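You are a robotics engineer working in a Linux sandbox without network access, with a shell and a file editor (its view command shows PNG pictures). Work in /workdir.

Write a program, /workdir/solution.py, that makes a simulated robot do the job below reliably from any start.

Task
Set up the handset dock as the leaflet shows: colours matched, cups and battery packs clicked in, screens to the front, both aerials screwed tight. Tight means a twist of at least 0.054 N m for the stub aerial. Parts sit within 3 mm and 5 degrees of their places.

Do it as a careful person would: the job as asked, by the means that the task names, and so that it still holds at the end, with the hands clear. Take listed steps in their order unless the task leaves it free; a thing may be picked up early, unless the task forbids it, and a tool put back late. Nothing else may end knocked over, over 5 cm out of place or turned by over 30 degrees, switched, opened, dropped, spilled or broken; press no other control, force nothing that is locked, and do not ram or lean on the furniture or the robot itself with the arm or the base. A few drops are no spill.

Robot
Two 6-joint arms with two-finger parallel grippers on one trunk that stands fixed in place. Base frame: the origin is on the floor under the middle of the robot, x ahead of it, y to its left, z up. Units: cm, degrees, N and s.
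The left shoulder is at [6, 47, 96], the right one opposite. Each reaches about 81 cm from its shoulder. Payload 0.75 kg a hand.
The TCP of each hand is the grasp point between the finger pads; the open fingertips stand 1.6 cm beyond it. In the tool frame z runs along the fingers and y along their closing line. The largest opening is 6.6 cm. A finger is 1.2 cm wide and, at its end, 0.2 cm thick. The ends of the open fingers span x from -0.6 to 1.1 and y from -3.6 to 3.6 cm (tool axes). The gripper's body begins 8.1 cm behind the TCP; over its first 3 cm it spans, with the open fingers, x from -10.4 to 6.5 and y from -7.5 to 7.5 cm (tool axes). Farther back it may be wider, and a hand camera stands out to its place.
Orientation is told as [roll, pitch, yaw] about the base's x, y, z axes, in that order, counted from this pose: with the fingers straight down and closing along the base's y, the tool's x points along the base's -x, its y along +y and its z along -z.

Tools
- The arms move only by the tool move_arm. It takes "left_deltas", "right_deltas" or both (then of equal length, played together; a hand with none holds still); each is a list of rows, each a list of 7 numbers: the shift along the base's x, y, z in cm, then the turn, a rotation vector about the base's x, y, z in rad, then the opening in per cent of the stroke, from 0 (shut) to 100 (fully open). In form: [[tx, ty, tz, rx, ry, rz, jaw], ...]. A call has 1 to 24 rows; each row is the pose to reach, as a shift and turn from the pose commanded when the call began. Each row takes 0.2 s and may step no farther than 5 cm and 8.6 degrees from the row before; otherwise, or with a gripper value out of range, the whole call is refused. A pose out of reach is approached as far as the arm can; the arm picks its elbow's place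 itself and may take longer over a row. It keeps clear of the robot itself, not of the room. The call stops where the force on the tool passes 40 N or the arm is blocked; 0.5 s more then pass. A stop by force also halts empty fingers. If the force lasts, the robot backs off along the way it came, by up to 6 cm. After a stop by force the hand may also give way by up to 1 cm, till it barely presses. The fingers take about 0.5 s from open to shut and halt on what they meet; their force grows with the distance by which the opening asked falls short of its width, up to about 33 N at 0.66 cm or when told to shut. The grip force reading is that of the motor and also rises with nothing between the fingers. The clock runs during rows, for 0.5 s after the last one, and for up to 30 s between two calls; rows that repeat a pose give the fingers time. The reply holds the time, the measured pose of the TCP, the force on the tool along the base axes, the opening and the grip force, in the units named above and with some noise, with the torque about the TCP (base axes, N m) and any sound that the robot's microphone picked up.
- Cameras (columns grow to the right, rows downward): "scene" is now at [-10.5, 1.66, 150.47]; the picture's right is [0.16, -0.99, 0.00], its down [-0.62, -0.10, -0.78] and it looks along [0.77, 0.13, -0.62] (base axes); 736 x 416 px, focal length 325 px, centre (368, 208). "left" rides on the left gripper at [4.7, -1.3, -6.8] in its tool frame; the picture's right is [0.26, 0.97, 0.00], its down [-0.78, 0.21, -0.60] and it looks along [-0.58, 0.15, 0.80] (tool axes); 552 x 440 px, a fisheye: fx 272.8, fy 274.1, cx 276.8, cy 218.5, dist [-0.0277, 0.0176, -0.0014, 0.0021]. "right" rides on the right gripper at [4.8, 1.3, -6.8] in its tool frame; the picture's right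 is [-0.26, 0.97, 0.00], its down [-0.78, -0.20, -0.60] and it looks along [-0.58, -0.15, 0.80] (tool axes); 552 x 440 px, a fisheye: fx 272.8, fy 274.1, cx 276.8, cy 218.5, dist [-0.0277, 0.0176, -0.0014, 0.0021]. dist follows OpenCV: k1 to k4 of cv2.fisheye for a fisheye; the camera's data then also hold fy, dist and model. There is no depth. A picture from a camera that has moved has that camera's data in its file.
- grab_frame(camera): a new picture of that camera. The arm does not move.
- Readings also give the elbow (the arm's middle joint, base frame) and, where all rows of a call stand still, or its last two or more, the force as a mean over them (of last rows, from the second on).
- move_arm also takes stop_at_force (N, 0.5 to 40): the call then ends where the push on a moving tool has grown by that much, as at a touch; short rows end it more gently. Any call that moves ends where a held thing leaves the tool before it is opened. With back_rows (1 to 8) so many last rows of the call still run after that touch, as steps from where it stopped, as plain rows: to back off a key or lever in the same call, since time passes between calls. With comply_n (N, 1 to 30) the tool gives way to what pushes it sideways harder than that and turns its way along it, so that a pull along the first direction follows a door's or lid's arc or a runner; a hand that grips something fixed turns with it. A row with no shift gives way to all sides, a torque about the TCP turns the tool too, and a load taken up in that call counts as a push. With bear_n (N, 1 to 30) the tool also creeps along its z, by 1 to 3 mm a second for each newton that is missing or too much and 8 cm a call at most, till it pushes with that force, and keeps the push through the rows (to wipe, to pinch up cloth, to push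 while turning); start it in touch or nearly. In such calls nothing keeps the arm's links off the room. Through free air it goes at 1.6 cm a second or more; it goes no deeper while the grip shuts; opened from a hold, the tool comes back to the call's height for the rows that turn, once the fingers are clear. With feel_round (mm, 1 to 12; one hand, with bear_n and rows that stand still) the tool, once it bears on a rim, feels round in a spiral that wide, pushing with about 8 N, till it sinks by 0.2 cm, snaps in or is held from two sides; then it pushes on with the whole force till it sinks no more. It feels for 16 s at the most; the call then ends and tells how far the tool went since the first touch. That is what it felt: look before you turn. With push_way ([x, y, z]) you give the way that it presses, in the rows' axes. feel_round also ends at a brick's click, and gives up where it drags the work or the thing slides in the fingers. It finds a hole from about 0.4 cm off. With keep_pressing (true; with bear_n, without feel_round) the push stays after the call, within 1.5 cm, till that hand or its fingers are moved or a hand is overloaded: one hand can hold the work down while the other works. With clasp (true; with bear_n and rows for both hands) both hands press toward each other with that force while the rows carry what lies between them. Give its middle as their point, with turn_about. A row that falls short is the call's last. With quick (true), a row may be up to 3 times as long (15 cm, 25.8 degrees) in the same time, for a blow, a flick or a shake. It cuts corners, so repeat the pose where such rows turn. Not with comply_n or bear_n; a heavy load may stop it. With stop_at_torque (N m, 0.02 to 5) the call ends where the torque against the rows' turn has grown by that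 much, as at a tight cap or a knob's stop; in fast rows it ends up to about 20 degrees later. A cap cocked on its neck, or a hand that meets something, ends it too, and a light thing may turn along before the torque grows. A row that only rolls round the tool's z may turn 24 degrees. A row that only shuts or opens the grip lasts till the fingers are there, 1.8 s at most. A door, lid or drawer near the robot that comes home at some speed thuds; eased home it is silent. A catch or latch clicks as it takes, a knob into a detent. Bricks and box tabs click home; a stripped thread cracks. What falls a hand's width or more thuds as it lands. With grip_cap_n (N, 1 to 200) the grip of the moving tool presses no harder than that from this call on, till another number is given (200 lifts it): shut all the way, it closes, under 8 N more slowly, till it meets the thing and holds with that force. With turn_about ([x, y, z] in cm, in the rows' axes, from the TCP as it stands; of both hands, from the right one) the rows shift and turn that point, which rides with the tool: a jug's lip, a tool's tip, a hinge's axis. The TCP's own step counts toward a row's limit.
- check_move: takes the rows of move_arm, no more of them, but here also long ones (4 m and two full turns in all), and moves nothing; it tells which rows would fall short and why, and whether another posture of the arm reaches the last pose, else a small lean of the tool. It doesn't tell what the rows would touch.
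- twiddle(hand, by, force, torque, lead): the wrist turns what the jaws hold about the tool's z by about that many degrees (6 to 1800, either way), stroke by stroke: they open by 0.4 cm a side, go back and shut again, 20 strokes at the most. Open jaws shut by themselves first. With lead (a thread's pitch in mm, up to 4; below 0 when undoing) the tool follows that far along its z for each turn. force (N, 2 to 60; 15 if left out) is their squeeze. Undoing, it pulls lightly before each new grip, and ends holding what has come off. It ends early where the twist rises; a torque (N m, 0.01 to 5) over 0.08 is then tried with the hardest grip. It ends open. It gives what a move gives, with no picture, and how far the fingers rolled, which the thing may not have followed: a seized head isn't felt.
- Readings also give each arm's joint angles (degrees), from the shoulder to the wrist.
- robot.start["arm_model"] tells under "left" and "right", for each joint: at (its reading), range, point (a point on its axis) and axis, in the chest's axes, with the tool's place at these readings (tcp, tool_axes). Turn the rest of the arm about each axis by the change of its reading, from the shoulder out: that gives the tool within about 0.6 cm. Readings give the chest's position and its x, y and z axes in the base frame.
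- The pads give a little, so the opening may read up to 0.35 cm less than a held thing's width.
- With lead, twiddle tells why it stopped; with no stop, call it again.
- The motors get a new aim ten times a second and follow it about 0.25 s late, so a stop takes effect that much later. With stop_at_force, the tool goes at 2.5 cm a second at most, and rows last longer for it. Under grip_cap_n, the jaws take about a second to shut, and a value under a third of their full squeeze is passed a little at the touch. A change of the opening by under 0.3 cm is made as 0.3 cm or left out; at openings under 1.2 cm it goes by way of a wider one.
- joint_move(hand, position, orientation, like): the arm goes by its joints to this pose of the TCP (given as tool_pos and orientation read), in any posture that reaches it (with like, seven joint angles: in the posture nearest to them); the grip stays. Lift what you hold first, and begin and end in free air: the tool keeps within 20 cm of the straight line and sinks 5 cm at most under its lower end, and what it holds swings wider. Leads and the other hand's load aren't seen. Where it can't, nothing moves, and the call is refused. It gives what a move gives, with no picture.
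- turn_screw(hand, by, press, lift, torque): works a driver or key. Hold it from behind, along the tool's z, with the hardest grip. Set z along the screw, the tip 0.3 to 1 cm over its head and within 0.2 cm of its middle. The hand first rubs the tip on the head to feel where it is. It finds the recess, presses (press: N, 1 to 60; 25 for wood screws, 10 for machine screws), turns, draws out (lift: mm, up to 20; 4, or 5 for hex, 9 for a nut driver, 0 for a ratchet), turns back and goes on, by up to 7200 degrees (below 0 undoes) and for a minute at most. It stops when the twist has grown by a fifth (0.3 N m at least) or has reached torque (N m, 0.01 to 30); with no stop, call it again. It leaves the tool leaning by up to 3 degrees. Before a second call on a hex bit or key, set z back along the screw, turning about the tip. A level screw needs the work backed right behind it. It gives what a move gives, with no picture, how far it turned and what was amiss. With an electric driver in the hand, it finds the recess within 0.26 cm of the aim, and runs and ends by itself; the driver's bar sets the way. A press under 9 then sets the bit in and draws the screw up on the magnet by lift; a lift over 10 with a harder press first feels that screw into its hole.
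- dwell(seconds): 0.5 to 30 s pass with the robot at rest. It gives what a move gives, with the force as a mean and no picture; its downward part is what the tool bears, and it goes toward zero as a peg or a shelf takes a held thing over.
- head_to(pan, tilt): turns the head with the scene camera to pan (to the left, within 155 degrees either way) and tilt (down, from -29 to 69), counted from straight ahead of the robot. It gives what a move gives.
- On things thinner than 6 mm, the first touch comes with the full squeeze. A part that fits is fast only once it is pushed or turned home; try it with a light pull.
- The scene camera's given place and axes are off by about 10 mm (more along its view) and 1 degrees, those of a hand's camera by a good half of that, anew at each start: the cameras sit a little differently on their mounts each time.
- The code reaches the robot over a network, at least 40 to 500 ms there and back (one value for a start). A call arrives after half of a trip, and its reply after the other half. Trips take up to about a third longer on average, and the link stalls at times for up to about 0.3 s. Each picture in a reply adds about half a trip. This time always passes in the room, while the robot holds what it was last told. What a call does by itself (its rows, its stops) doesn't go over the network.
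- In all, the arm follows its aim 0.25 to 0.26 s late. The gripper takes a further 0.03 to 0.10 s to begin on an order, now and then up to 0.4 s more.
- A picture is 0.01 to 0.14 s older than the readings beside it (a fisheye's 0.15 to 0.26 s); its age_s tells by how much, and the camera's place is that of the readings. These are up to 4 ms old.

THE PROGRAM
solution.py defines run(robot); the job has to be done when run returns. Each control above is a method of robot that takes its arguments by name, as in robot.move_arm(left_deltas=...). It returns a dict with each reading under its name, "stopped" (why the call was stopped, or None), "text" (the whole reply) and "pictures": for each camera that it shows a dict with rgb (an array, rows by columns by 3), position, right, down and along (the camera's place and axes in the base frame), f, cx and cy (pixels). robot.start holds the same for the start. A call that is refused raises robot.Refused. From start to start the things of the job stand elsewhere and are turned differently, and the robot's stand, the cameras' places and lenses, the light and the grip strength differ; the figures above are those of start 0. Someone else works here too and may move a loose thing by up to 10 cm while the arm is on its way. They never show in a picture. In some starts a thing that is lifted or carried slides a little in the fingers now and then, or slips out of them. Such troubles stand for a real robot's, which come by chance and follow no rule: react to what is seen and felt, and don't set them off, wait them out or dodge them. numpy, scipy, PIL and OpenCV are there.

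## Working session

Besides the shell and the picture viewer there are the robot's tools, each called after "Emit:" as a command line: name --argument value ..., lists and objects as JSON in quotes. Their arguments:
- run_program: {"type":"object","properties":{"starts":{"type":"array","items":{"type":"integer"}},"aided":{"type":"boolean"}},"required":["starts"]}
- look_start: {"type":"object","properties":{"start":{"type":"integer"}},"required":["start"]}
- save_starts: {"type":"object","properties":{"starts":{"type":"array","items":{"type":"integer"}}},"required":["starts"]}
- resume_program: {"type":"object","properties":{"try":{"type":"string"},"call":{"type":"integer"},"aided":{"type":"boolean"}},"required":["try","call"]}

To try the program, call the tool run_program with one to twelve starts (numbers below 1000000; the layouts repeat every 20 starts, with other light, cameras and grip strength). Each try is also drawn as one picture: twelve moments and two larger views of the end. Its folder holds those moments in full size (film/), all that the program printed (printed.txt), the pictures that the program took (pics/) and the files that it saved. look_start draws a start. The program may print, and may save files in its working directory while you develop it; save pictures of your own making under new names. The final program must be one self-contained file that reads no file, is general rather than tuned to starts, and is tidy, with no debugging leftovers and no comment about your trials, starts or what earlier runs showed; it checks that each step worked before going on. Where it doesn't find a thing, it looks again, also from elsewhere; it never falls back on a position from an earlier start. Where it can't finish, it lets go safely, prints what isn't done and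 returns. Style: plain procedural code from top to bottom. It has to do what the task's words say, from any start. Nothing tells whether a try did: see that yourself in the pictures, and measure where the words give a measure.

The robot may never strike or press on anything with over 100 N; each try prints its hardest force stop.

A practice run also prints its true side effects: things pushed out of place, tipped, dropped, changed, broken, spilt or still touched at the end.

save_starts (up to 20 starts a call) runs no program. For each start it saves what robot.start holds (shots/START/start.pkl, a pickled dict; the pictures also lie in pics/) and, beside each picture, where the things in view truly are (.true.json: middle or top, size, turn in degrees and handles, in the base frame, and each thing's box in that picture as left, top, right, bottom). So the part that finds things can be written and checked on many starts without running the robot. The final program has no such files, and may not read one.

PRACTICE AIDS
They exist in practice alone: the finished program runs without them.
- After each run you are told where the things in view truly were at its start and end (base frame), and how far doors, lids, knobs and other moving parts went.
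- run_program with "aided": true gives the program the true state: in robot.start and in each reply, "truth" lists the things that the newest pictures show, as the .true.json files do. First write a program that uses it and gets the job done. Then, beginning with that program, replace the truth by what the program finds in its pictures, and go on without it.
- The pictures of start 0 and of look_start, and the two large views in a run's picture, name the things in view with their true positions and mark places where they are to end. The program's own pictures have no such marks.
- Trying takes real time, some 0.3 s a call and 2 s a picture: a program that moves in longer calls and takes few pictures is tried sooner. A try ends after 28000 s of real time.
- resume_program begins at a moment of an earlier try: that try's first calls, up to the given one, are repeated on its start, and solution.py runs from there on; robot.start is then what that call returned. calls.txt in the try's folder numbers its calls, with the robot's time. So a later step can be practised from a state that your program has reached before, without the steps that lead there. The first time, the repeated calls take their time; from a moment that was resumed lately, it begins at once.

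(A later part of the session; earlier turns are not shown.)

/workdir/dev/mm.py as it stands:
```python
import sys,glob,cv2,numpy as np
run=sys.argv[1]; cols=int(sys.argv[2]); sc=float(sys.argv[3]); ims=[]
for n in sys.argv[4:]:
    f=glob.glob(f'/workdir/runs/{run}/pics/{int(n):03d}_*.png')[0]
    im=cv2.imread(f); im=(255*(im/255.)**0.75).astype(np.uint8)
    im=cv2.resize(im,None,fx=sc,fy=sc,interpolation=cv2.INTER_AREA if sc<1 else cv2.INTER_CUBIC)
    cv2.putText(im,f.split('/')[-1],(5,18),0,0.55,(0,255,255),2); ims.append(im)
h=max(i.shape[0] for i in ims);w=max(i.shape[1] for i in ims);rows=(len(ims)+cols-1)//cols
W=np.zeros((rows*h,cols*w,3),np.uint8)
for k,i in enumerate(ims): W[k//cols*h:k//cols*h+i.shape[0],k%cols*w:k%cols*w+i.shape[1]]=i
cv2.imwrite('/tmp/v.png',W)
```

View /tmp/v.png

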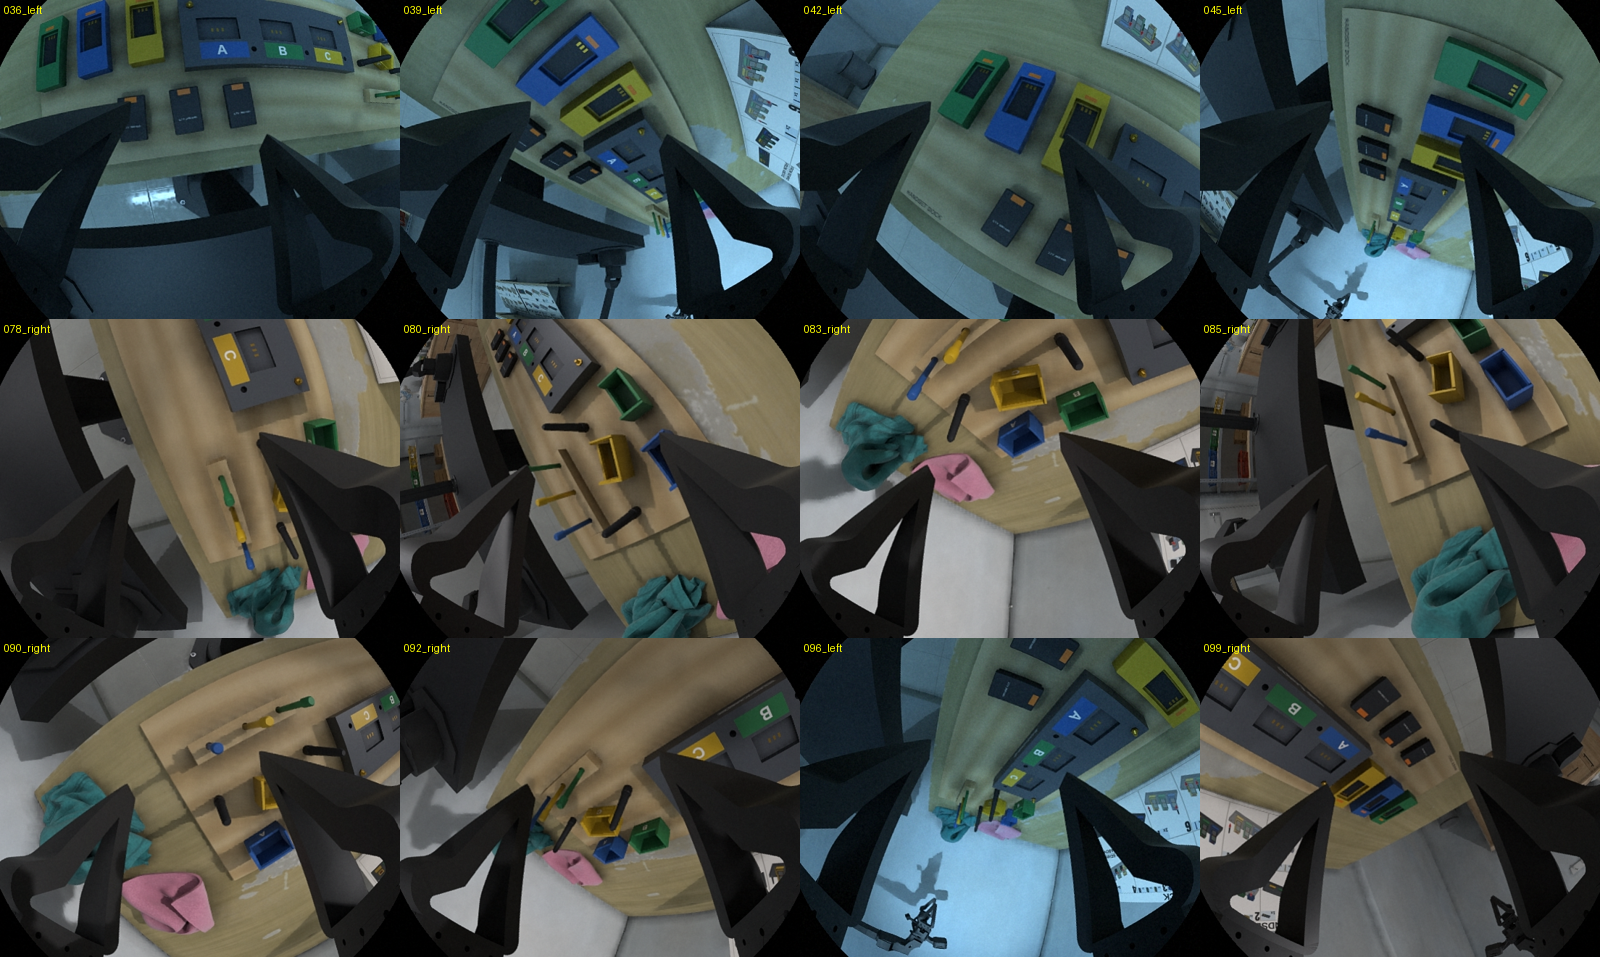

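```bash
cd /workdir && ls runs/039_start3009/pics/*.png | sed 's/.*\///' | sort -n | tail -45 | tr '\n' ' '; ls runs/039_start3009/pics/*.png | wc -l; grep -c grab runs/039_start3009/calls.txt; ls runs/039_start3009/film
```

```text
1578_right.png 1583_right.png 1588_right.png 1594_right.png 1599_right.png 1604_right.png 1609_right.png 1614_right.png 1619_right.png 1625_right.png 1630_right.png 1635_right.png 1640_left.png 1643_left.png 1648_right.png 1650_right.png 1654_right.png 1657_right.png 1667_right.png 1670_right.png 1672_right.png 1676_right.png 1686_left.png 1689_left.png 1692_right.png 1695_right.png 1698_right.png 1701_right.png 1705_right.png 1707_right.png 1710_right.png 1714_right.png 1729_right.png 1731_right.png 1733_right.png 1737_left.png 1740_right.png 1742_right.png 1746_left.png 1748_left.png 1751_right.png 1753_right.png 1757_left.png 1759_left.png 1762_right.png 289
286
00_0s.png
01_77s.png
02_132s.png
03_295s.png
04_572s.png
05_875s.png
06_1078s.png
07_1476s.png
08_2014s.png
09_2611s.png
10_2897s.png
11_3323s.png
```

```bash
cd /workdir && python3 dev/mm.py 039_start3009 4 0.72 1670 1672 1676 1686 1689 1692 1695 1698 1701 1705 1707 1710 1714 1729 1731 1733
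```

```text
(no output)
```

View /tmp/v.png

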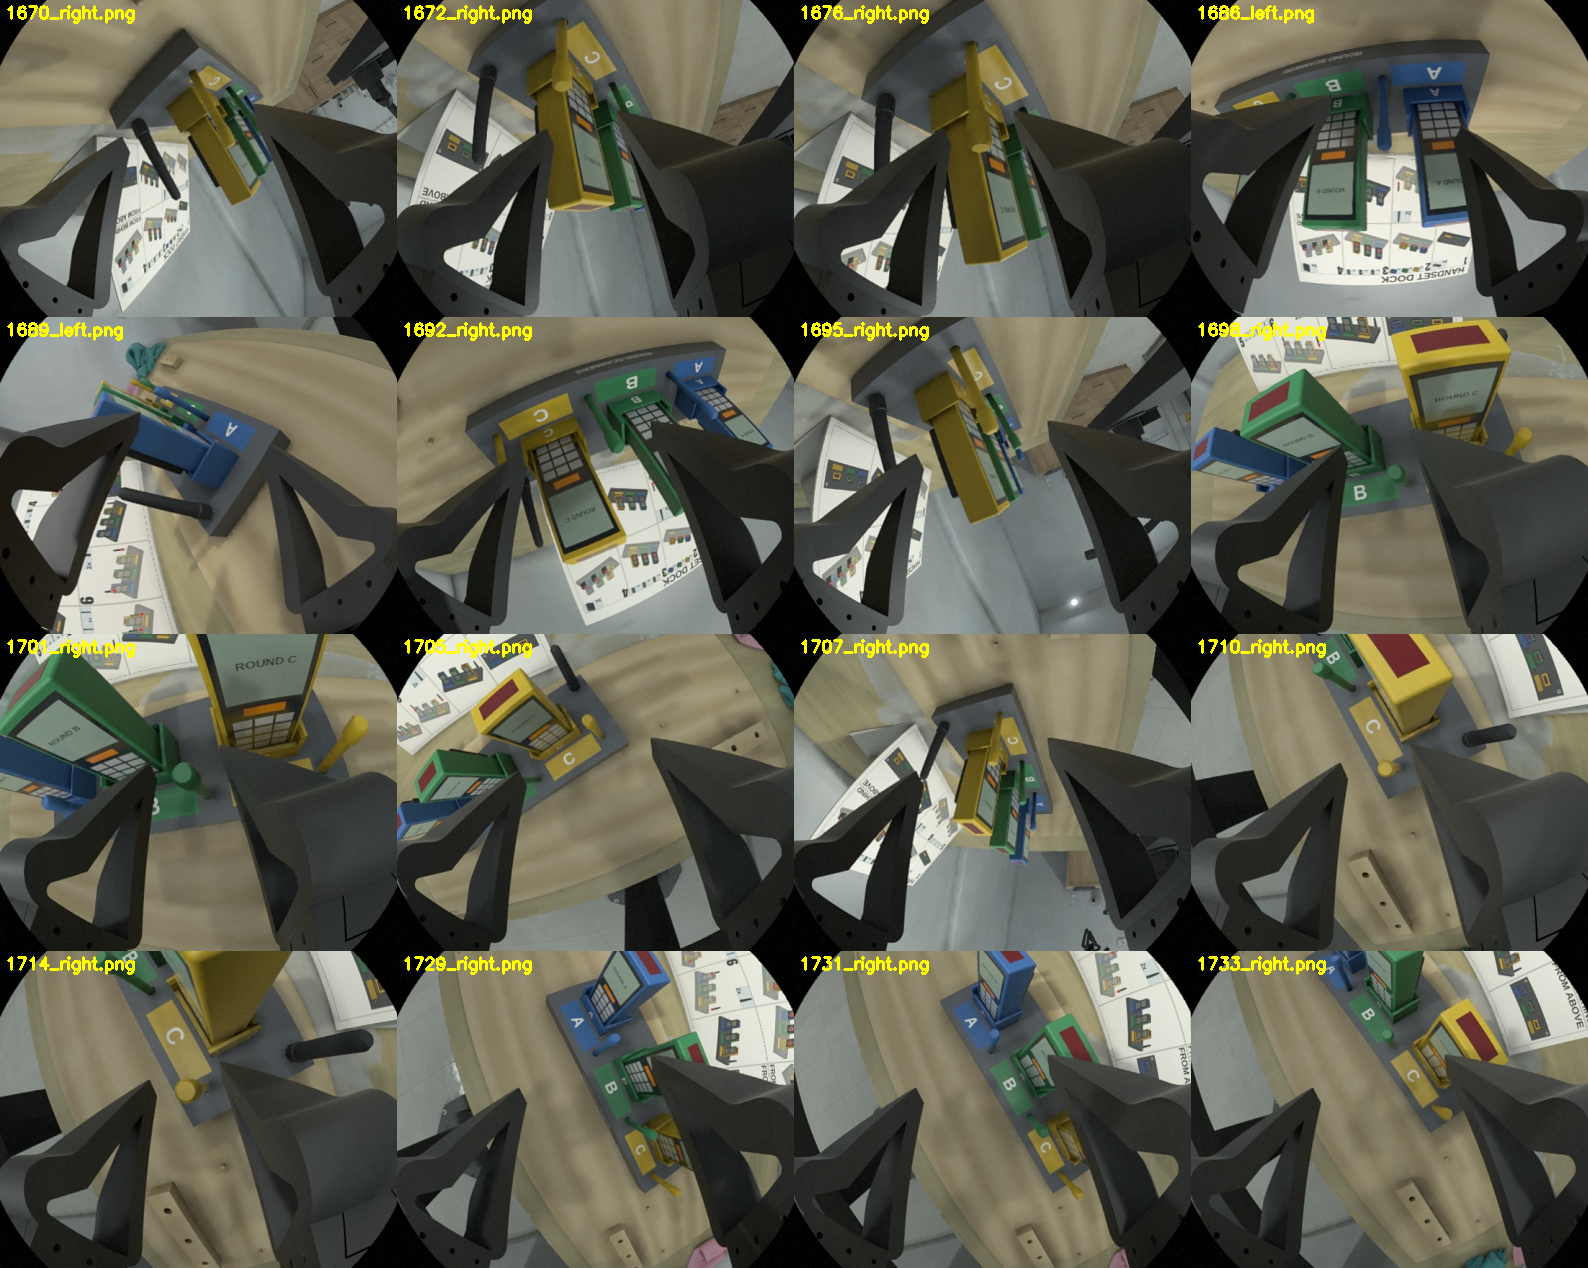

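```bash
cd /workdir && sed -n 1,228p src/b_shapes.py
```

```text
# ---------------------------------------------------------------- the kit

PAINT = dict(blue=(42, 70, 118), green=(42, 92, 58), yellow=(140, 115, 40), black=(34, 35, 36), orange=(180, 110, 62),
             grey=(60, 64, 69), hole=(16, 16, 17), brass=(125, 105, 48), wood=(128, 115, 87), table=(122, 117, 88),
             panel=(40, 38, 32), screen=(85, 95, 80), window=(70, 32, 32))
TINTS = ("other", "blue", "green", "yellow", "black", "orange")
BAYS = {"blue": 11.0, "green": 1.0, "yellow": -9.0}
STUDS = {"left": (4.43, 14.8), "right": (4.43, -14.8)}
DOCK_TOP, POCKET_DEPTH, CUP_FLOOR, BAY_FLOOR, NUT_HEIGHT, STUD_HEIGHT = 2.92, 0.68, 0.8, 0.36, 0.28, 1.05
HOLE_DEPTH, CUP_HEIGHT, BAY_MIDDLE, PACK_PROUD, THREAD_LENGTH = 2.22, 4.2, 7.21, 0.45, 0.45
HANDSET_THICKNESS, THREAD_TURNS = 2.6, 4
CLICKED_THICKNESS = 3.47     # the most that the grip reads across a handset whose pack is in
DOCK_STEERING = 450          # cm pushed times cm off the middle of its end, for each rad that the dock turns
TIGHT = 0.054                # the twist (N m) that an aerial must have taken
BOARD_LOW, BOARD_HIGH, BOARD_THICKNESS = np.array([-18.5, -43]), np.array([11.5, 43]), 0.6


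def box(xs, ys, zs, bevel=0):
    """The corners of a box with these bounds and with its edges bevelled."""
    points = grid(xs, ys, zs)
    inward = np.sign(points.mean(0) - points)
    return np.vstack([points + bevel * inward * (1 - axis) for axis in np.eye(3)])


def rod(x, y, *profile, sides=24):
    """The corners of an upright rod that has these heights and radii."""
    angles = 2 * np.pi * np.arange(sides) / sides
    return np.array([[x + radius * np.cos(angle), y + radius * np.sin(angle), z]
                     for z, radius in profile for angle in angles])


def label(xs, ys, zs, facing):
    """The corners of a patch of paint, which is taken as a very flat pyramid."""
    return np.vstack([grid(xs, ys, zs), grid(xs, ys, zs).mean(0) + 0.02 * facing])


def dock_solids():
    top, floor = DOCK_TOP, DOCK_TOP - POCKET_DEPTH
    solids = [(box((side * 6, side * 1.95), (-16.5, 16.5), (0, top)), "grey") for side in (-1, 1)]
    cuts = [-16.5] + sorted(y + side * 3.14 for y in BAYS.values() for side in (-1, 1)) + [16.5]
    solids += [(box((-1.95, 1.95), cuts[k:k + 2], (0, floor if k % 2 else top)), "grey") for k in range(7)]
    for colour, y in BAYS.items():
        solids += [(label((-5.02, -2.38), (y - 4.1, y + 3.13), [top], Z), colour),
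                   (rod(-3.6, y - 5, (top, 0.42), (top + 0.01, 0), sides=12), "hole")]
        solids += [(label((-0.31, 0.31), (y + k - 0.16, y + k + 0.16), [floor], Z), "brass") for k in (-0.8, 0, 0.8)]
    for x, y in STUDS.values():
        solids += [(rod(x, y, (top, 0.55), (top + NUT_HEIGHT, 0.55), sides=6), "brass"),
                   (rod(x, y, (top, 0.22), (top + STUD_HEIGHT, 0.22), sides=12), "brass")]
    return solids


def cup_solids(colour):
    solids = [box((-1.9, 1.9), (-3.1, 3.1), (0, CUP_FLOOR), 0.08), box((-1.9, -1.52), (-2.68, 2.68), (CUP_FLOOR, 2.57)),
              np.vstack([box((1.9, inner), (-2.68, 2.68), (CUP_FLOOR, top))
                         for inner, top in ((1.38, 3.95), (1.6, 4.2))])]
    solids += [np.vstack([box((-1.9, 1.9), (side * 3.1, side * inner), (CUP_FLOOR, top))
                          for inner, top in ((2.68, 3.95), (2.88, 4.2))])
               for side in (-1, 1)]
    return [(points, colour) for points in solids]


def handset_solids(colour):
    solids = [box((-1.3, 1.3), (-2.58, 2.58), ends, 0.15) for ends in ((0, 4.09), (10.33, 13))]
    solids += [box((-1.3, 1.3), (side * 2.58, side * 1.89), (0.3, 12.7), 0.1) for side in (-1, 1)]
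    solids += [box((-1.3, BAY_FLOOR), (-2.58, 2.58), (0.3, 12.7), 0.14)]
    return [(points, colour) for points in solids] + [
        (label([BAY_FLOOR], (-1.59, 1.59), (4.39, 10), X), "black"),
        (label([1.3], (-0.91, 0.91), (10.72, 11.35), X), "orange"),
        (label([-1.3], (-2.33, 2.33), (0.7, 12.33), -X), "panel"),
        (label([-1.32], (-2.02, 2.02), (7.35, 12), -X), "screen"),
        (label((-0.68, 0.68), (-1.68, 1.68), [13], Z), "window")]


def pack_solids():
    return [(box((0, 1.2), (-1.8, 1.8), (-3.02, 3.02), 0.08), "black"),
            (box((1, 1.8), (-2.09, 2.09), (-3.29, 3.29), 0.09), "black"),
            (label([1.8], (-0.93, 0.93), (2.29, 3.21), X), "orange")]


def stylus_solids(colour):
    return [(rod(0, 0, (0, 0.2), (0.5, 0.36), (8.4, 0.36)), colour),
            (rod(0, 0, (8.4, 0.52), (9.8, 0.52), (10, 0.33)), colour)]


def aerial_solids():
    return [(rod(0, 0, (0, 0.79), (1.45, 0.79)), "black"),
            (rod(0, 0, (1.45, 0.68), (8.85, 0.48), (9.2, 0.27)), "black")]


def outline(hull):
    """Rows for points along the edges of a convex solid: place, direction, and the normals of the two faces there."""
    rows = [np.zeros((0, 12))]
    for facet, k in grid(np.arange(len(hull.simplices)), np.arange(3)):
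        normals = hull.equations[[facet, hull.neighbors[facet, k]], :3]
        if facet < hull.neighbors[facet, k] and norm(normals[0] - normals[1]) > 0.2:
            start, end = hull.points[np.delete(hull.simplices[facet], k)]
            axis = np.abs(end - start).argmax()
            spacing = max(0.2, np.ptp(hull.points, axis=0).max() / 100)
            low, high = sorted([start[axis] / spacing + 0.37, end[axis] / spacing + 0.37])
            shares = ((np.arange(np.ceil(low), high) - 0.37) * spacing - start[axis]) / (end - start)[axis]
            rest = np.r_[(end - start) / norm(end - start), normals.ravel()]
            rows.append(np.c_[start + np.outer(shares, end - start), np.tile(rest, (len(shares), 1))])
    return np.vstack(rows)


def add_thing(name, kind, solids):
    """Enters a thing that is made of convex solids, each given by its corners and its paint."""
    hulls, paints = [ConvexHull(points) for points, _ in solids], [paint for _, paint in solids]
    planes = [np.unique(hull.equations.round(6), axis=0) for hull in hulls]
    edges = np.vstack([outline(hull) for hull in hulls])
    _, distinct = np.unique(np.c_[edges[:, :3], edges[:, 6:9] + edges[:, 9:]].round(3), axis=0, return_index=True)
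    low, high = np.array([hull.min_bound for hull in hulls]), np.array([hull.max_bound for hull in hulls])
    THINGS[name] = dict(
        name=name, kind=kind, is_rod=kind in ("stylus", "aerial"), low=low, high=high,
        middle=(low.min(0) + high.max(0)) / 2, half=(high.max(0) - low.min(0)) / 2,
        planes=np.vstack(planes), owner=np.repeat(np.arange(len(planes)), [len(some) for some in planes]),
        outline=edges[distinct], paint=np.log(np.array([PAINT[paint] for paint in paints]) + 10.0),
        tint=np.array([TINTS.index(paint) if paint in TINTS else 0 for paint in paints]),
        on=None, at=None, last_seen=None, is_doubtful=False, failed=[])


def add_kit():
    add_thing("table", "ground", [(box((-22, 50), (-65, 65), (-3, -BOARD_THICKNESS)), "table")])
    add_thing("board", "ground", [(box(*zip(BOARD_LOW, BOARD_HIGH), (-BOARD_THICKNESS, 0)), "wood")])
    add_thing("rack", "fixture", [(box((-12, -9), (-38.5, -22.5), (0, 2.15)), "wood")])
    add_thing("dock", "fixture", dock_solids())
    for thing in THINGS.values():
        thing["at"] = np.eye(4)
    for colour in BAYS:
        add_thing(colour + " handset", "handset", handset_solids(colour))
        add_thing(colour + " cup", "cup", cup_solids(colour))
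        add_thing(colour + " stylus", "stylus", stylus_solids(colour))
    for number in "123":
        add_thing("pack " + number, "pack", pack_solids())
    for number in "12":
        add_thing("aerial " + number, "aerial", aerial_solids())


def of_kind(*kinds):
    return [thing for thing in THINGS.values() if thing["kind"] in kinds]


def parts():
    return of_kind("handset", "cup", "stylus", "pack", "aerial")


def anchor(name):
    """The pose of what a thing rides on: a hand, another thing, or (None) the room."""
    if name in HANDS:
        return tool(name)
    return np.eye(4) if name is None else where(THINGS[name])


def where(thing):
    return anchor(thing["on"]) @ thing["at"]


def set_pose(thing, pose):
    thing["at"] = inv(anchor(thing["on"])) @ pose


def attach(thing, name, pose=None):
    pose = where(thing) if pose is None else pose
    thing["on"] = name
    set_pose(thing, pose)


def rides_on(thing, name):
    return thing["on"] == name or (thing["on"] in THINGS and rides_on(THINGS[thing["on"]], name))


def is_placed(thing):
    return thing["at"] is not None and (thing["on"] not in THINGS or is_placed(THINGS[thing["on"]]))


def placed():
    return [thing for thing in THINGS.values() if is_placed(thing)]


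def centre(thing):
    return apply(where(thing), thing["middle"])


def corners(thing):
    return thing["middle"] + thing["half"] * grid(*[(-1, 1)] * 3)


def riders(thing):
    return [other for other in THINGS.values() if other["on"] == thing["name"]]


def is_clicked(pack):
    return pack["on"] in THINGS and pack["at"][0, 3] < BAY_FLOOR + PACK_PROUD / 2


def overhang(thing, poses):
    """How far what rides on the thing reaches below the thing itself in these poses."""
    points = np.vstack([corners(thing)] + [apply(other["at"], corners(other)) for other in riders(thing)])
    heights = apply(poses, points)[..., 2]
    return heights[..., :8].min(-1) - heights.min(-1)


def ground_height(places):
    """The height of the table, the board or the dock under these places."""
    on_board = ((places[..., :2] > BOARD_LOW) & (places[..., :2] < BOARD_HIGH)).all(-1)
    on_dock = (np.abs(apply(inv(where(THINGS["dock"])), places)[..., :2]) < THINGS["dock"]["half"][:2]).all(-1)
    return np.where(on_dock, DOCK_TOP, np.where(on_board, 0, -BOARD_THICKNESS))


# For each kind, the ways it can rest: which of its axes then points up, and what it costs to set it down so.
RESTS = dict(handset=[(X, 0.0), (Z, 0.5), (-X, 0.2), (Y, None), (-Y, None)],
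             cup=[(Z, 0.0), (Y, 0.3), (-Y, 0.3), (X, 0.3), (-X, 0.3), (-Z, None)],
             pack=[(X, 0.0), (-X, None), (Z, 1.0), (-Z, 1.0)],
             aerial=[(Z, 0.5), (X, None)],
             stylus=[(Z, None), (X, 1.0)])


def resting(thing, up, places):
    """Poses of the thing with this axis up and its middle over the places (x, y, yaw in degrees)."""
    tip = np.cross(up, Z) * np.pi / 2 if abs(up @ Z) < 0.5 else X * np.pi * (up @ Z < 0)
    spots = places * [1, 1, 0]
    spots[:, 2] = ground_height(spots) + abs(up @ thing["half"])
    if thing["kind"] == "stylus" and up @ Z > 0.5:
        spots[:, 2] += 0.4
    poses = frame(place=spots) @ turn(Z, places[:, 2]) @ frame(rot(tip)) @ shift(*-thing["middle"])
    return lifted(poses, overhang(thing, poses))
```

```bash
cd /workdir && sed -n '/^def look_at/,$p' src/d_motion.py; cat dev/cast.py
```

```text
def look_at(point, hands, distances, unlike, steep=1):
    """A picture of the point by whichever of the hands can best take it, from another side than these pictures."""
    choices = []
    for hand in hands:
        joints, cost, eyes = viewpoints(hand, point, *distances)
        cost = cost + 0.25 * np.abs(joints - sensed(hand)).max(1)
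        cost += 0.04 * norm(eyes - point) - steep * unit(eyes - point)[:, 2]
        for picture in unlike:
            cost += 4 * np.maximum(unit(eyes - point) @ unit(picture["pose"][:3, 3] - point) - 0.5, 0)
        if len(cost):
            choices.append((cost.min(), hand, joints[cost.argmin()]))
    if not choices:
        return []
    _, hand, joints = min(choices, key=lambda choice: choice[0])
    park(other_hand(hand))
    travel(hand, joints, WIDEST)
    return [look(hand)]


def find_dock():
    """The dock's pose in the robot's base frame, or None."""
    tilts = [(0, 52), (0, 42), (20, 50), (-20, 50), (0, 62)]
    for pan, tilt in tilts:
        call("head_to", pan=pan, tilt=tilt)
        picture = grab("scene")

        def score(poses):
            return dock_likeness(picture, inv(picture["pose"]) @ poses)
        guesses = grid(np.arange(24, 76, 1.5), np.arange(-30, 31, 2.0), [70, 75, 80], [-24, -12, 0, 12, 24])
        poses = frame(place=guesses[:, :3]) @ turn(Z, guesses[:, 3])
        scores = np.concatenate([score(some) for some in np.array_split(poses, 10)])
        pose, merit = climb(score, poses[np.argsort(-scores)[:8]], [1, 1, 2, 0, 0, 0.08], np.zeros(3))
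        picture["pose"] = inv(pose) @ picture["pose"]
        camera = fit([picture], THINGS["dock"], FIXED, 2, leeway([2, 2, 3], [0.3, 0.3, 4]))[0]
        dev_note("dock", merit, pose[:3, 3], THINGS["dock"]["support"], (given_pose(picture) @ inv(camera))[:3, 3])  # DEV
        if merit > 0.6 and THINGS["dock"]["support"] > 0.4:
            return given_pose(picture) @ inv(camera)
    return None


def relocate_dock():
    """Looks at the dock from afar, in case it has been moved. Tells whether it was seen."""
    pictures = []
    for _ in range(4):
        pictures += look_at(centre(THINGS["dock"]), HANDS, (28, 36), pictures)
        if pictures and track(pictures[-1], THINGS["dock"], leeway([2, 2, 0.01], [0.05, 0.05, 5])):
            dev_note("DOCK", between(np.eye(4), where(THINGS["dock"])))  # DEV
            return True
    return False


def solve_arm(hand, shots, base):
    """Fits the arm's base, its joints' offsets and its camera's mount to where the camera was seen to be."""
    joints, cameras = (np.array(column) for column in zip(*shots))
    spread = np.r_[2, 2, 2, 0.015, 0.015, 0.04, 0.03, 0.03, 0.03, 0.06, 0.06, 0.06, 0.4, 0.4, 0.6, 0.007, 0.007, 0.007]

    def model(values):
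        values = values * spread
        return dict(base=moved(base, values[:6], np.zeros(3)), offset=values[6:12],
                    mount=MOUNT[hand] @ frame(rot(values[15:]), values[12:15]))

    def misfit(values):
        arm = model(values)
        error = arm["base"] @ links(joints + arm["offset"])[2] @ arm["mount"] @ inv(cameras)
        swings = Rotation.from_matrix(error[:, :3, :3]).as_rotvec()
        return np.r_[np.c_[error[:, :3, 3] / 0.06, swings / 0.004].ravel(), values]
    values = least_squares(misfit, np.zeros(18)).x
    values = least_squares(misfit, values, loss="soft_l1").x
    ARM[hand].update(model(values), stand=model(values)["base"])
    dev_note("arm", hand, len(shots), "rms", np.sqrt((misfit(values)[:-18].reshape(-1, 6) ** 2).mean(0)), values * spread)  # DEV
    return np.abs(misfit(values)[:-18]).reshape(-1, 6).max(1)


def calibrate(hand):
    """Views the dock from many postures. Tells whether the arm's model could be fitted to these views."""
    dock, base, shots, tried = THINGS["dock"], ARM[hand]["base"], [], [PARKED]
    side = 1 if hand == "left" else -1
    for attempt in range(22):
        point = np.array([0, side * RANDOM.uniform(-3, 12), DOCK_TOP + 1.5])
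        joints, cost, eyes = viewpoints(hand, point, 22, 32)
        if not len(joints):
            continue
        novelty = norm((joints[:, None] - tried) * [3, 1.5, 1.5, 1, 1.5, 0.6]).min(1) * min(attempt / 2, 1)
        cost += 0.5 * np.abs(joints - sensed(hand)).max(1) - 2 * novelty - 3 * np.minimum(unit(eyes - point)[:, 2], 0.8)
        tried.append(joints[cost.argmin()])
        travel(hand, tried[-1], WIDEST)
        picture = look(hand)
        if len(shots) < 5:
            spread, wrist = np.array([1.5, 1.5, 1.5, 0.07, 0.07, 0.07]), apply(picture["pose"], -8 * Z)
            guesses = moved(picture["pose"], RANDOM.normal(size=(3000, 6)) * spread, wrist)
            picture["pose"], _ = climb(lambda poses: dock_likeness(picture, inv(poses)), guesses, spread / 2, 25 * Z, 7)
        camera = fit([picture], dock, FIXED, 10, leeway(2, 4))[0]
        dev_note("view", np.degrees(picture["joints"]), dock["support"], dock["shown"])  # DEV
        if dock["support"] > 0.55 and dock["shown"] > 200:
            shots.append((picture["joints"], camera))
            misfits = solve_arm(hand, shots, base)
            if len(shots) > 5 and misfits.max() > 6:
                del shots[misfits.argmax()]
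                misfits = solve_arm(hand, shots, base)
            if len(shots) >= 10 and misfits.max() <= 6:
                return True
    return False
import sys,glob,json,os,numpy as np,cv2
sys.path.insert(0,'/workdir')
from solution import project,given_pose,apply,inv,grid,lookup
# board middle per layout
B={}
for s in range(20):
    t=json.load(open(f'/workdir/shots/{s}/pics/000_scene.true.json'))
    t=t if isinstance(t,list) else t.get('things',t)
    for cam in ('scene','left','right'):
        t=json.load(open(f'/workdir/shots/{s}/pics/000_{cam}.true.json'))
        t=t if isinstance(t,list) else t['things']
        for x in t:
            if x['name']=='dock board': B[s]=np.array(x['centre'])
rows=[];seen=set()
for d in glob.glob('/workdir/shots/*')+glob.glob('/workdir/runs/*'):
    s=int(os.path.basename(d).split('start')[-1].split('_')[0])
    if s in seen or not os.path.exists(d+'/pics/000_left.png'): continue
    seen.add(s)
    for cam in ('scene','left','right'):
        p=json.load(open(f'{d}/pics/000_{cam}.json')); p=p.get('camera',p) if isinstance(p.get('camera'),dict) else p
        rgb=cv2.imread(f'{d}/pics/000_{cam}.png')[...,::-1].astype(np.float32)
        pts=B[s%20]+grid(np.arange(-13,14,1.),np.arange(-40,41,1.),[0.])*[1,1,0]; pts[:,2]=75.6
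        q=project(p,apply(inv(given_pose(p)),pts)); ok=(q[:,0]>30)&(q[:,0]<rgb.shape[1]-30)&(q[:,1]>4)&(q[:,1]<(rgb.shape[0] if cam=='scene' else 260))
        if ok.sum()<100: continue
        bl=cv2.GaussianBlur(rgb,(0,0),1.5)
        v=lookup(bl,q[ok]); m=v.mean(1); k=(m>np.percentile(m,60))&(m<np.percentile(m,90))
        w=np.median(v[k],0); nz=1.48*np.median(np.abs(lookup(rgb-bl,q[ok])[k]))
        l=np.log((w+10)/(np.array([128,115,87])+10))
        rows.append((s,cam,w,l.mean(),l-l.mean(),nz))
print(len(seen),'starts')
for name,key in (('cast',lambda r:-np.ptp(r[4])),('dark',lambda r:r[3]),('bright',lambda r:-r[3]),('noise',lambda r:-r[5]/r[2].mean())):
    print(name)
    for r in sorted(rows,key=key)[:14 if name=='cast' else 6]: print('  ',r[0],r[1],r[2].round(),round(r[3],2),r[4].round(2),'ptp %.2f'%np.ptp(r[4]),'noise %.1f'%r[5])
```

```bash
cd /workdir && cp -r src keep/src_b039 && cp solution.py keep/final_039.py && cat dev/off.py dev/surv.py; cat src/dev.py; ls runs | tail -40 | tr '\n' ' '; df -h /workdir | tail -1
```

```text
"""offline access to a run: from off import *; use(run); pic(n)"""
import sys,os,json,pickle,glob,types
sys.path.insert(0,'/workdir');os.makedirs("/tmp/off%d"%os.getpid(),exist_ok=True);os.chdir("/tmp/off%d"%os.getpid())
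import solution as S
from solution import *
from mont import mont
R={}
def stream(p):
    f=open(p,'rb');out=[]
    while True:
        try: out.append(pickle.load(f))
        except EOFError: return out
def use(run):
    d=glob.glob(f'/workdir/runs/{run}*' if '_' in run else f'/workdir/runs/*_start{run}');d=sorted(d)[-1]
    R.clear();R.update(d=d,states=dict(stream(d+'/states.pkl')))
    files=sorted((int(os.path.basename(f).split('_')[0]),f) for f in glob.glob(d+'/pics/*.png'));files=[f for f in files if f[0]>0]
    ids=sorted(R['states']);R['files']=dict(zip(ids[::-1],files[::-1]));R['ids']=ids
    THINGS.clear();add_kit();open('log.txt','w')
    for f in('states.pkl','fits.pkl'): open(f,'w')
def setstate(s):
    ARM.update({h:{'down':Z,**a} for h,a in s['ARM'].items()});LINK.update(s['link']);LINK['reading']=s['reading']
    for n,t in s['things'].items(): THINGS[n].update(t)
def state(n): setstate(R['states'][n])
def pic(n):
    state(n);f=R['files'][n][1];p=json.load(open(f[:-4]+'.json'));cam=f[:-4].split('_')[-1]
    p=p.get('camera',p) if isinstance(p.get('camera'),dict) else p
    p={k:(np.array(v) if isinstance(v,list) else v) for k,v in p.items()};p['rgb']=cv2.imread(f)[...,::-1]
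    LINK['robot']=types.SimpleNamespace(grab_frame=lambda camera:{'pictures':{camera:p}})
    DEV['calls']=n-1
    return grab(cam) if cam=='scene' else look(cam)
def show(p,things=None,cam=None,sc=2,mask=True,crop=None):
    im=(255*(p['rgb']/255.)**0.7).astype(np.uint8)
    if mask:
        e=cv2.morphologyEx(p['hidden'],cv2.MORPH_GRADIENT,np.ones((2,2)))>0;im[e]=(0,255,255)
    im=cv2.resize(im,None,fx=sc,fy=sc,interpolation=cv2.INTER_CUBIC);sc_=present_scene();allp=[]
    for t in things if things is not None else [t for t in placed() if t['kind']!='ground']:
        E=visible_edges(p,p['pose'] if cam is None else cam,sc_,t)
        if not len(E['points']): continue
        o,r,w=edge_response(p,E,3);met=(r*(np.abs(o)<.8)).max(1)>.4;allp.append(E['places'])
        for q,m,ww in zip(E['places'],met,w):
            x,y=np.round((q+.5)*sc-.5).astype(int);im[y:y+1+(sc>2),x:x+1+(sc>2)]=(255,255,255) if m else (255,0,0) if ww>.5 else (255,0,255)
    if crop and allp:
        c=((np.vstack(allp).min(0)+np.vstack(allp).max(0))/2*sc).astype(int);x0=int(np.clip(c[0]-crop//2,0,im.shape[1]-crop));y0=int(np.clip(c[1]-crop//2,0,im.shape[0]-crop));im=im[y0:y0+crop,x0:x0+crop]
    im=im[::-1,::-1].copy() if 'dist' in p else im
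    cv2.putText(im,str(p['id']),(5,20),0,0.6,(255,255,0),2);return im
def fitrec(k):
    if 'fits' not in R: R['fits']={f['n']:f for f in stream(R['d']+'/fits.pkl')}
    f=R['fits'][k];ps=[]
    for (i,_),pose in f['pics']: p=pic(i);p['pose']=pose;ps.append(p)
    setstate(f['state']);n=len(f['names']);cams=[moved(p['pose'],s,p['pose'][:3,3]) for p,s in zip(ps,f['steps'][n:])]
    return f,ps,cams
def showfit(k,sc=2,crop=None,every=False):
    f,ps,cams=fitrec(k);return [show(p,None if every else [THINGS[n] for n in f['names']],c,sc,crop=crop) for p,c in zip(ps,cams)]
if __name__=='__main__':
    use(sys.argv[1]);sc,cols,crop=float(sys.argv[2]),int(sys.argv[3]),int(sys.argv[4]);ims=[]
    for a in sys.argv[5:]: ims+=showfit(int(a[1:]),sc,crop) if a[0]=='f' else [show(pic(int(a)),sc=sc,crop=crop)]
    mont(ims,cols)
"""replay the survey's search of runs"""
import re
from off import *
for run in sys.argv[1:]:
    use(run);L=open(R['d']+'/log.txt').read()
    views=[int(x) for x in re.findall(r'^\[(\d+) \S+ \S+\] view',L,re.M)];end=int(re.search(r'^\[(\d+) \S+ \S+\] survey',L,re.M)[1])
    ids=[i for i in R['ids'] if views[0]<i<=end and i not in views]
    old={m[0]:(float(m[1]),np.array(m[2].split(),float)) for m in re.findall(r'^   (\w+ \w+) (\d\.\d\d) \[(.*?)\]',L,re.M)}
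    ps=[pic(i) for i in ids];state(ids[-1])
    out=[]
    for kind in ("handset", "cup", "stylus", "pack", "aerial"):
        for t in of_kind(kind):
            m=search(t,ps);o=[v for k,v in old.items() if (k==t['name'] or kind in('pack','aerial') and kind in k)]
            d=min([norm(centre(t)-v[1]) for v in o],default=-1) if m else -1
            out.append(f"{t['name'][0]}{kind[0]} {m:.2f}/{old.get(t['name'],[0])[0]:.2f} d{d:.1f}"+(f" t{np.degrees(np.arccos(where(t)[2,2])):.0f}" if kind=='stylus' and m else ''))
    print(run,len(ids),' | '.join(out))


import pickle as _pk, time as _tm, os as _os
np.set_printoptions(suppress=True, linewidth=220, precision=2)
DEV = dict(n=0, calls=0, fits=0)


def dev_note(*a):
    a = [round(float(x), 2) if isinstance(x, (float, np.floating)) else x for x in a]
    open('log.txt', 'a').write(f"[{DEV['calls']} {LINK['reading']['t']:.0f}s cpu{_tm.process_time():.0f}] " + ' '.join(map(str, a)) + '\n')


def dev_state():
    return dict(ARM={h: dict(a) for h, a in ARM.items()}, things={n: {k: t[k] for k in t if k not in ('low', 'high', 'outline', 'paint', 'tint', 'is_rod', 'planes', 'owner', 'middle', 'half')} for n, t in THINGS.items()},
                link={k: v for k, v in LINK.items() if k not in ('robot', 'reading', 'pattern')}, reading={k: v for k, v in LINK['reading'].items() if k not in ('pictures', 'text', 'truth', 'arm_model')}, calls=DEV['calls'])


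def dev_picture(camera, picture):
    DEV['calls'] += 1
    picture['id'] = (DEV['calls'], camera)
    _pk.dump((DEV['calls'], dev_state()), open('states.pkl', 'ab'))


def dev_fit(pictures, movable, poses, steps):
    DEV['fits'] += 1
    _pk.dump(dict(n=DEV['fits'], pics=[(p.get('id'), p['pose']) for p in pictures], names=[t['name'] for t, _ in movable], prior=[w for _, w in movable], poses=poses, steps=steps, state=dev_state()), open('fits.pkl', 'ab'))
    dev_note('    fit', DEV['fits'], [p.get('id', (0,))[0] for p in pictures], *[f"| {t['name']} {t['support']:.2f} {t['shown']:.0f} {s[:3]} {np.degrees(s[3:]).round(1)}" for (t, _), s in zip(movable, steps)],
             'cam', steps[len(movable), :3], np.degrees(steps[len(movable), 3:]).round(1))
    if len(pictures) == 1 and pictures[0].get('id', (0,))[0] == DEV['calls'] and LINK.get('working'):
        for t, _ in movable:
            dev_truth(t)


_STD = ('tool_pos', 'orientation', 'contact_force', 'mean force', 'moment', 'finger_gap', 'finger_force', 'joint angles', 'elbow', 'joints allow')


def dev_call(name, arguments, reply):
    DEV['calls'] += 1
    odd = [l for l in reply['text'].split('\n') if l and not any(s in l for s in _STD) and not l.startswith(('t:', 'chest', 'head pan', 'truth', 'stops so far'))]
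    if odd or reply['stopped']:
        dev_note('  !!', name, reply['stopped'], odd)
    h = arguments.get('hand') or ('left' if 'left_deltas' in arguments else 'right')
    if 'aim' in ARM.get(h, {}):
        _pk.dump(dict(n=DEV['calls'], h=h, name=name, q=sensed(h), tool=tool(h), bias=ARM[h]['bias'], before=ARM[h]['aim'], rows=arguments.get(h + '_deltas'),
                      F=reply.get(h + '_mean force', reply[h + '_contact_force']), M=reply[h + '_moment'], gap=opening(h), t=reply['t']), open('calls.pkl', 'ab'))


def dev_part(tag, hand, thing, goal, point=(0, 0, 0)):
    e = between(np.eye(4), inv(goal) @ where(thing), point)
    r = LINK['reading']
    dev_note('      ', tag, e[:3], np.degrees(e[3:]).round(1), 'F', np.round(r.get(hand + '_mean force', r[hand + '_contact_force'])), 'M', r[hand + '_moment'], 'gap', opening(hand))


def dev_step(steps):
    dev_note('DONE', steps[0][0])
    _pk.dump((DEV['calls'], len(steps) - 1, dev_state()), open('steps.pkl', 'ab'))


def dev_end(steps):
    dev_note('END', [s[0] for s in steps])
    for hand in HANDS if LINK.get('working') else ():
        pics = look_at(np.array([0, 0, 8.0]), [hand], (30, 38), [])
        for t in DEV.get('truth') or []:
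            dev_note('   final', t['name'], t['centre'] - LINK.get('origin', np.zeros(3)), 'yaw', t.get('yaw', 0) + 90, 'tilt', t.get('tilt'))
        park(hand)


def dev_resume(robot, steps):
    """On a resumed try, takes up the state that was saved at the end of the step with the same clock reading."""
    if robot.start.get('t', 0) < 5:
        return
    import glob
    best = None
    for path in sorted(p for p in glob.glob('/workdir/runs/*/steps.pkl') if p.split('/')[3] >= '022'):
        f = open(path, 'rb')
        try:
            while True:
                n, left, s = _pk.load(f)
                miss = sum(norm(np.subtract(s['reading'][h + '_tool_pos'], robot.start[h + '_tool_pos'])) for h in HANDS) + 0.05 * abs(s['reading']['t'] - robot.start['t'])
                if best is None or miss < best[0]:
                    best = miss, path, n, left, s
        except EOFError:
            pass
    miss, path, n, left, s = best
    ARM.update(s['ARM']); LINK.update(s['link'], robot=robot); DEV['calls'] = n
    dev_note('RESUMED', path, n, miss)
    for name, t in s['things'].items():
        THINGS[name].update(t)
    del steps[:len(steps) - left]


def dev_seat(tag, hand, thing, seat, point=(0, 0, 0)):
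    e = socket_error(thing, *seat(), point)
    r = LINK['reading']
    dev_note('      ', tag, e[:3], np.degrees(e[3:]).round(1), 'F', np.round(r.get(hand + '_mean force', r[hand + '_contact_force'])), 'gap', opening(hand))


def dev_wrap(robot):
    plain = robot.grab_frame

    def grab_frame(camera):
        r = plain(camera=camera)
        DEV['truth'] = r.get('truth')
        now = dict(DEV.get('styli', {}), **{t['name'][0]: t['tilt'] for t in DEV['truth'] or [] if 'stylus' in t['name'] and abs(t['centre'][2] - 81.3) < 0.06})
        if now != DEV.get('styli', {}):
            dev_note('   STYLI', now)
        DEV['styli'] = now
        for t in DEV['truth'] or []:
            if t['name'] == 'charging dock' and 'origin' not in LINK:
                LINK['origin'] = np.array([t['centre'][0], t['centre'][1], 75.6])
        return r
    robot.grab_frame = grab_frame
    for t in robot.start.get('truth') or []:
        if t['name'] == 'charging dock' and 'origin' not in LINK:
            LINK['origin'] = np.array([t['centre'][0], t['centre'][1], 75.6])


def dev_truth(thing, tag=''):
    name = {'pack': 'battery pack', 'aerial': 'stub aerial', 'fixture': 'charging dock'}.get(thing['kind'], thing['name'])
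    found = [t for t in DEV.get('truth') or [] if t['name'] == name]
    if found and 'origin' in LINK and is_placed(thing):
        t = min(found, key=lambda t: norm(t['centre'] - LINK['origin'] - centre(thing)))
        dev_note('      TRUTH', tag, thing['name'], t['centre'] - LINK['origin'], 'mine-true', centre(thing) - t['centre'] + LINK['origin'], 'yaw', t['yaw'] + 90, 'tilt', t.get('tilt'))
036_start215 036_start217 036_start218 036_start219 037_start220 037_start223 037_start224 037_start226 037_start227 037_start229 037_start231 037_start232 037_start233 037_start234 037_start236 037_start238 038_start300 038_start301 038_start302 038_start303 038_start304 038_start305 038_start306 038_start307 038_start308 038_start309 038_start310 038_start311 039_start1000 039_start2007 039_start3009 039_start4005 039_start412 039_start413 039_start414 039_start415 039_start416 039_start417 039_start418 039_start419 /dev/vda        252G  9.2G   72G  12% /
```

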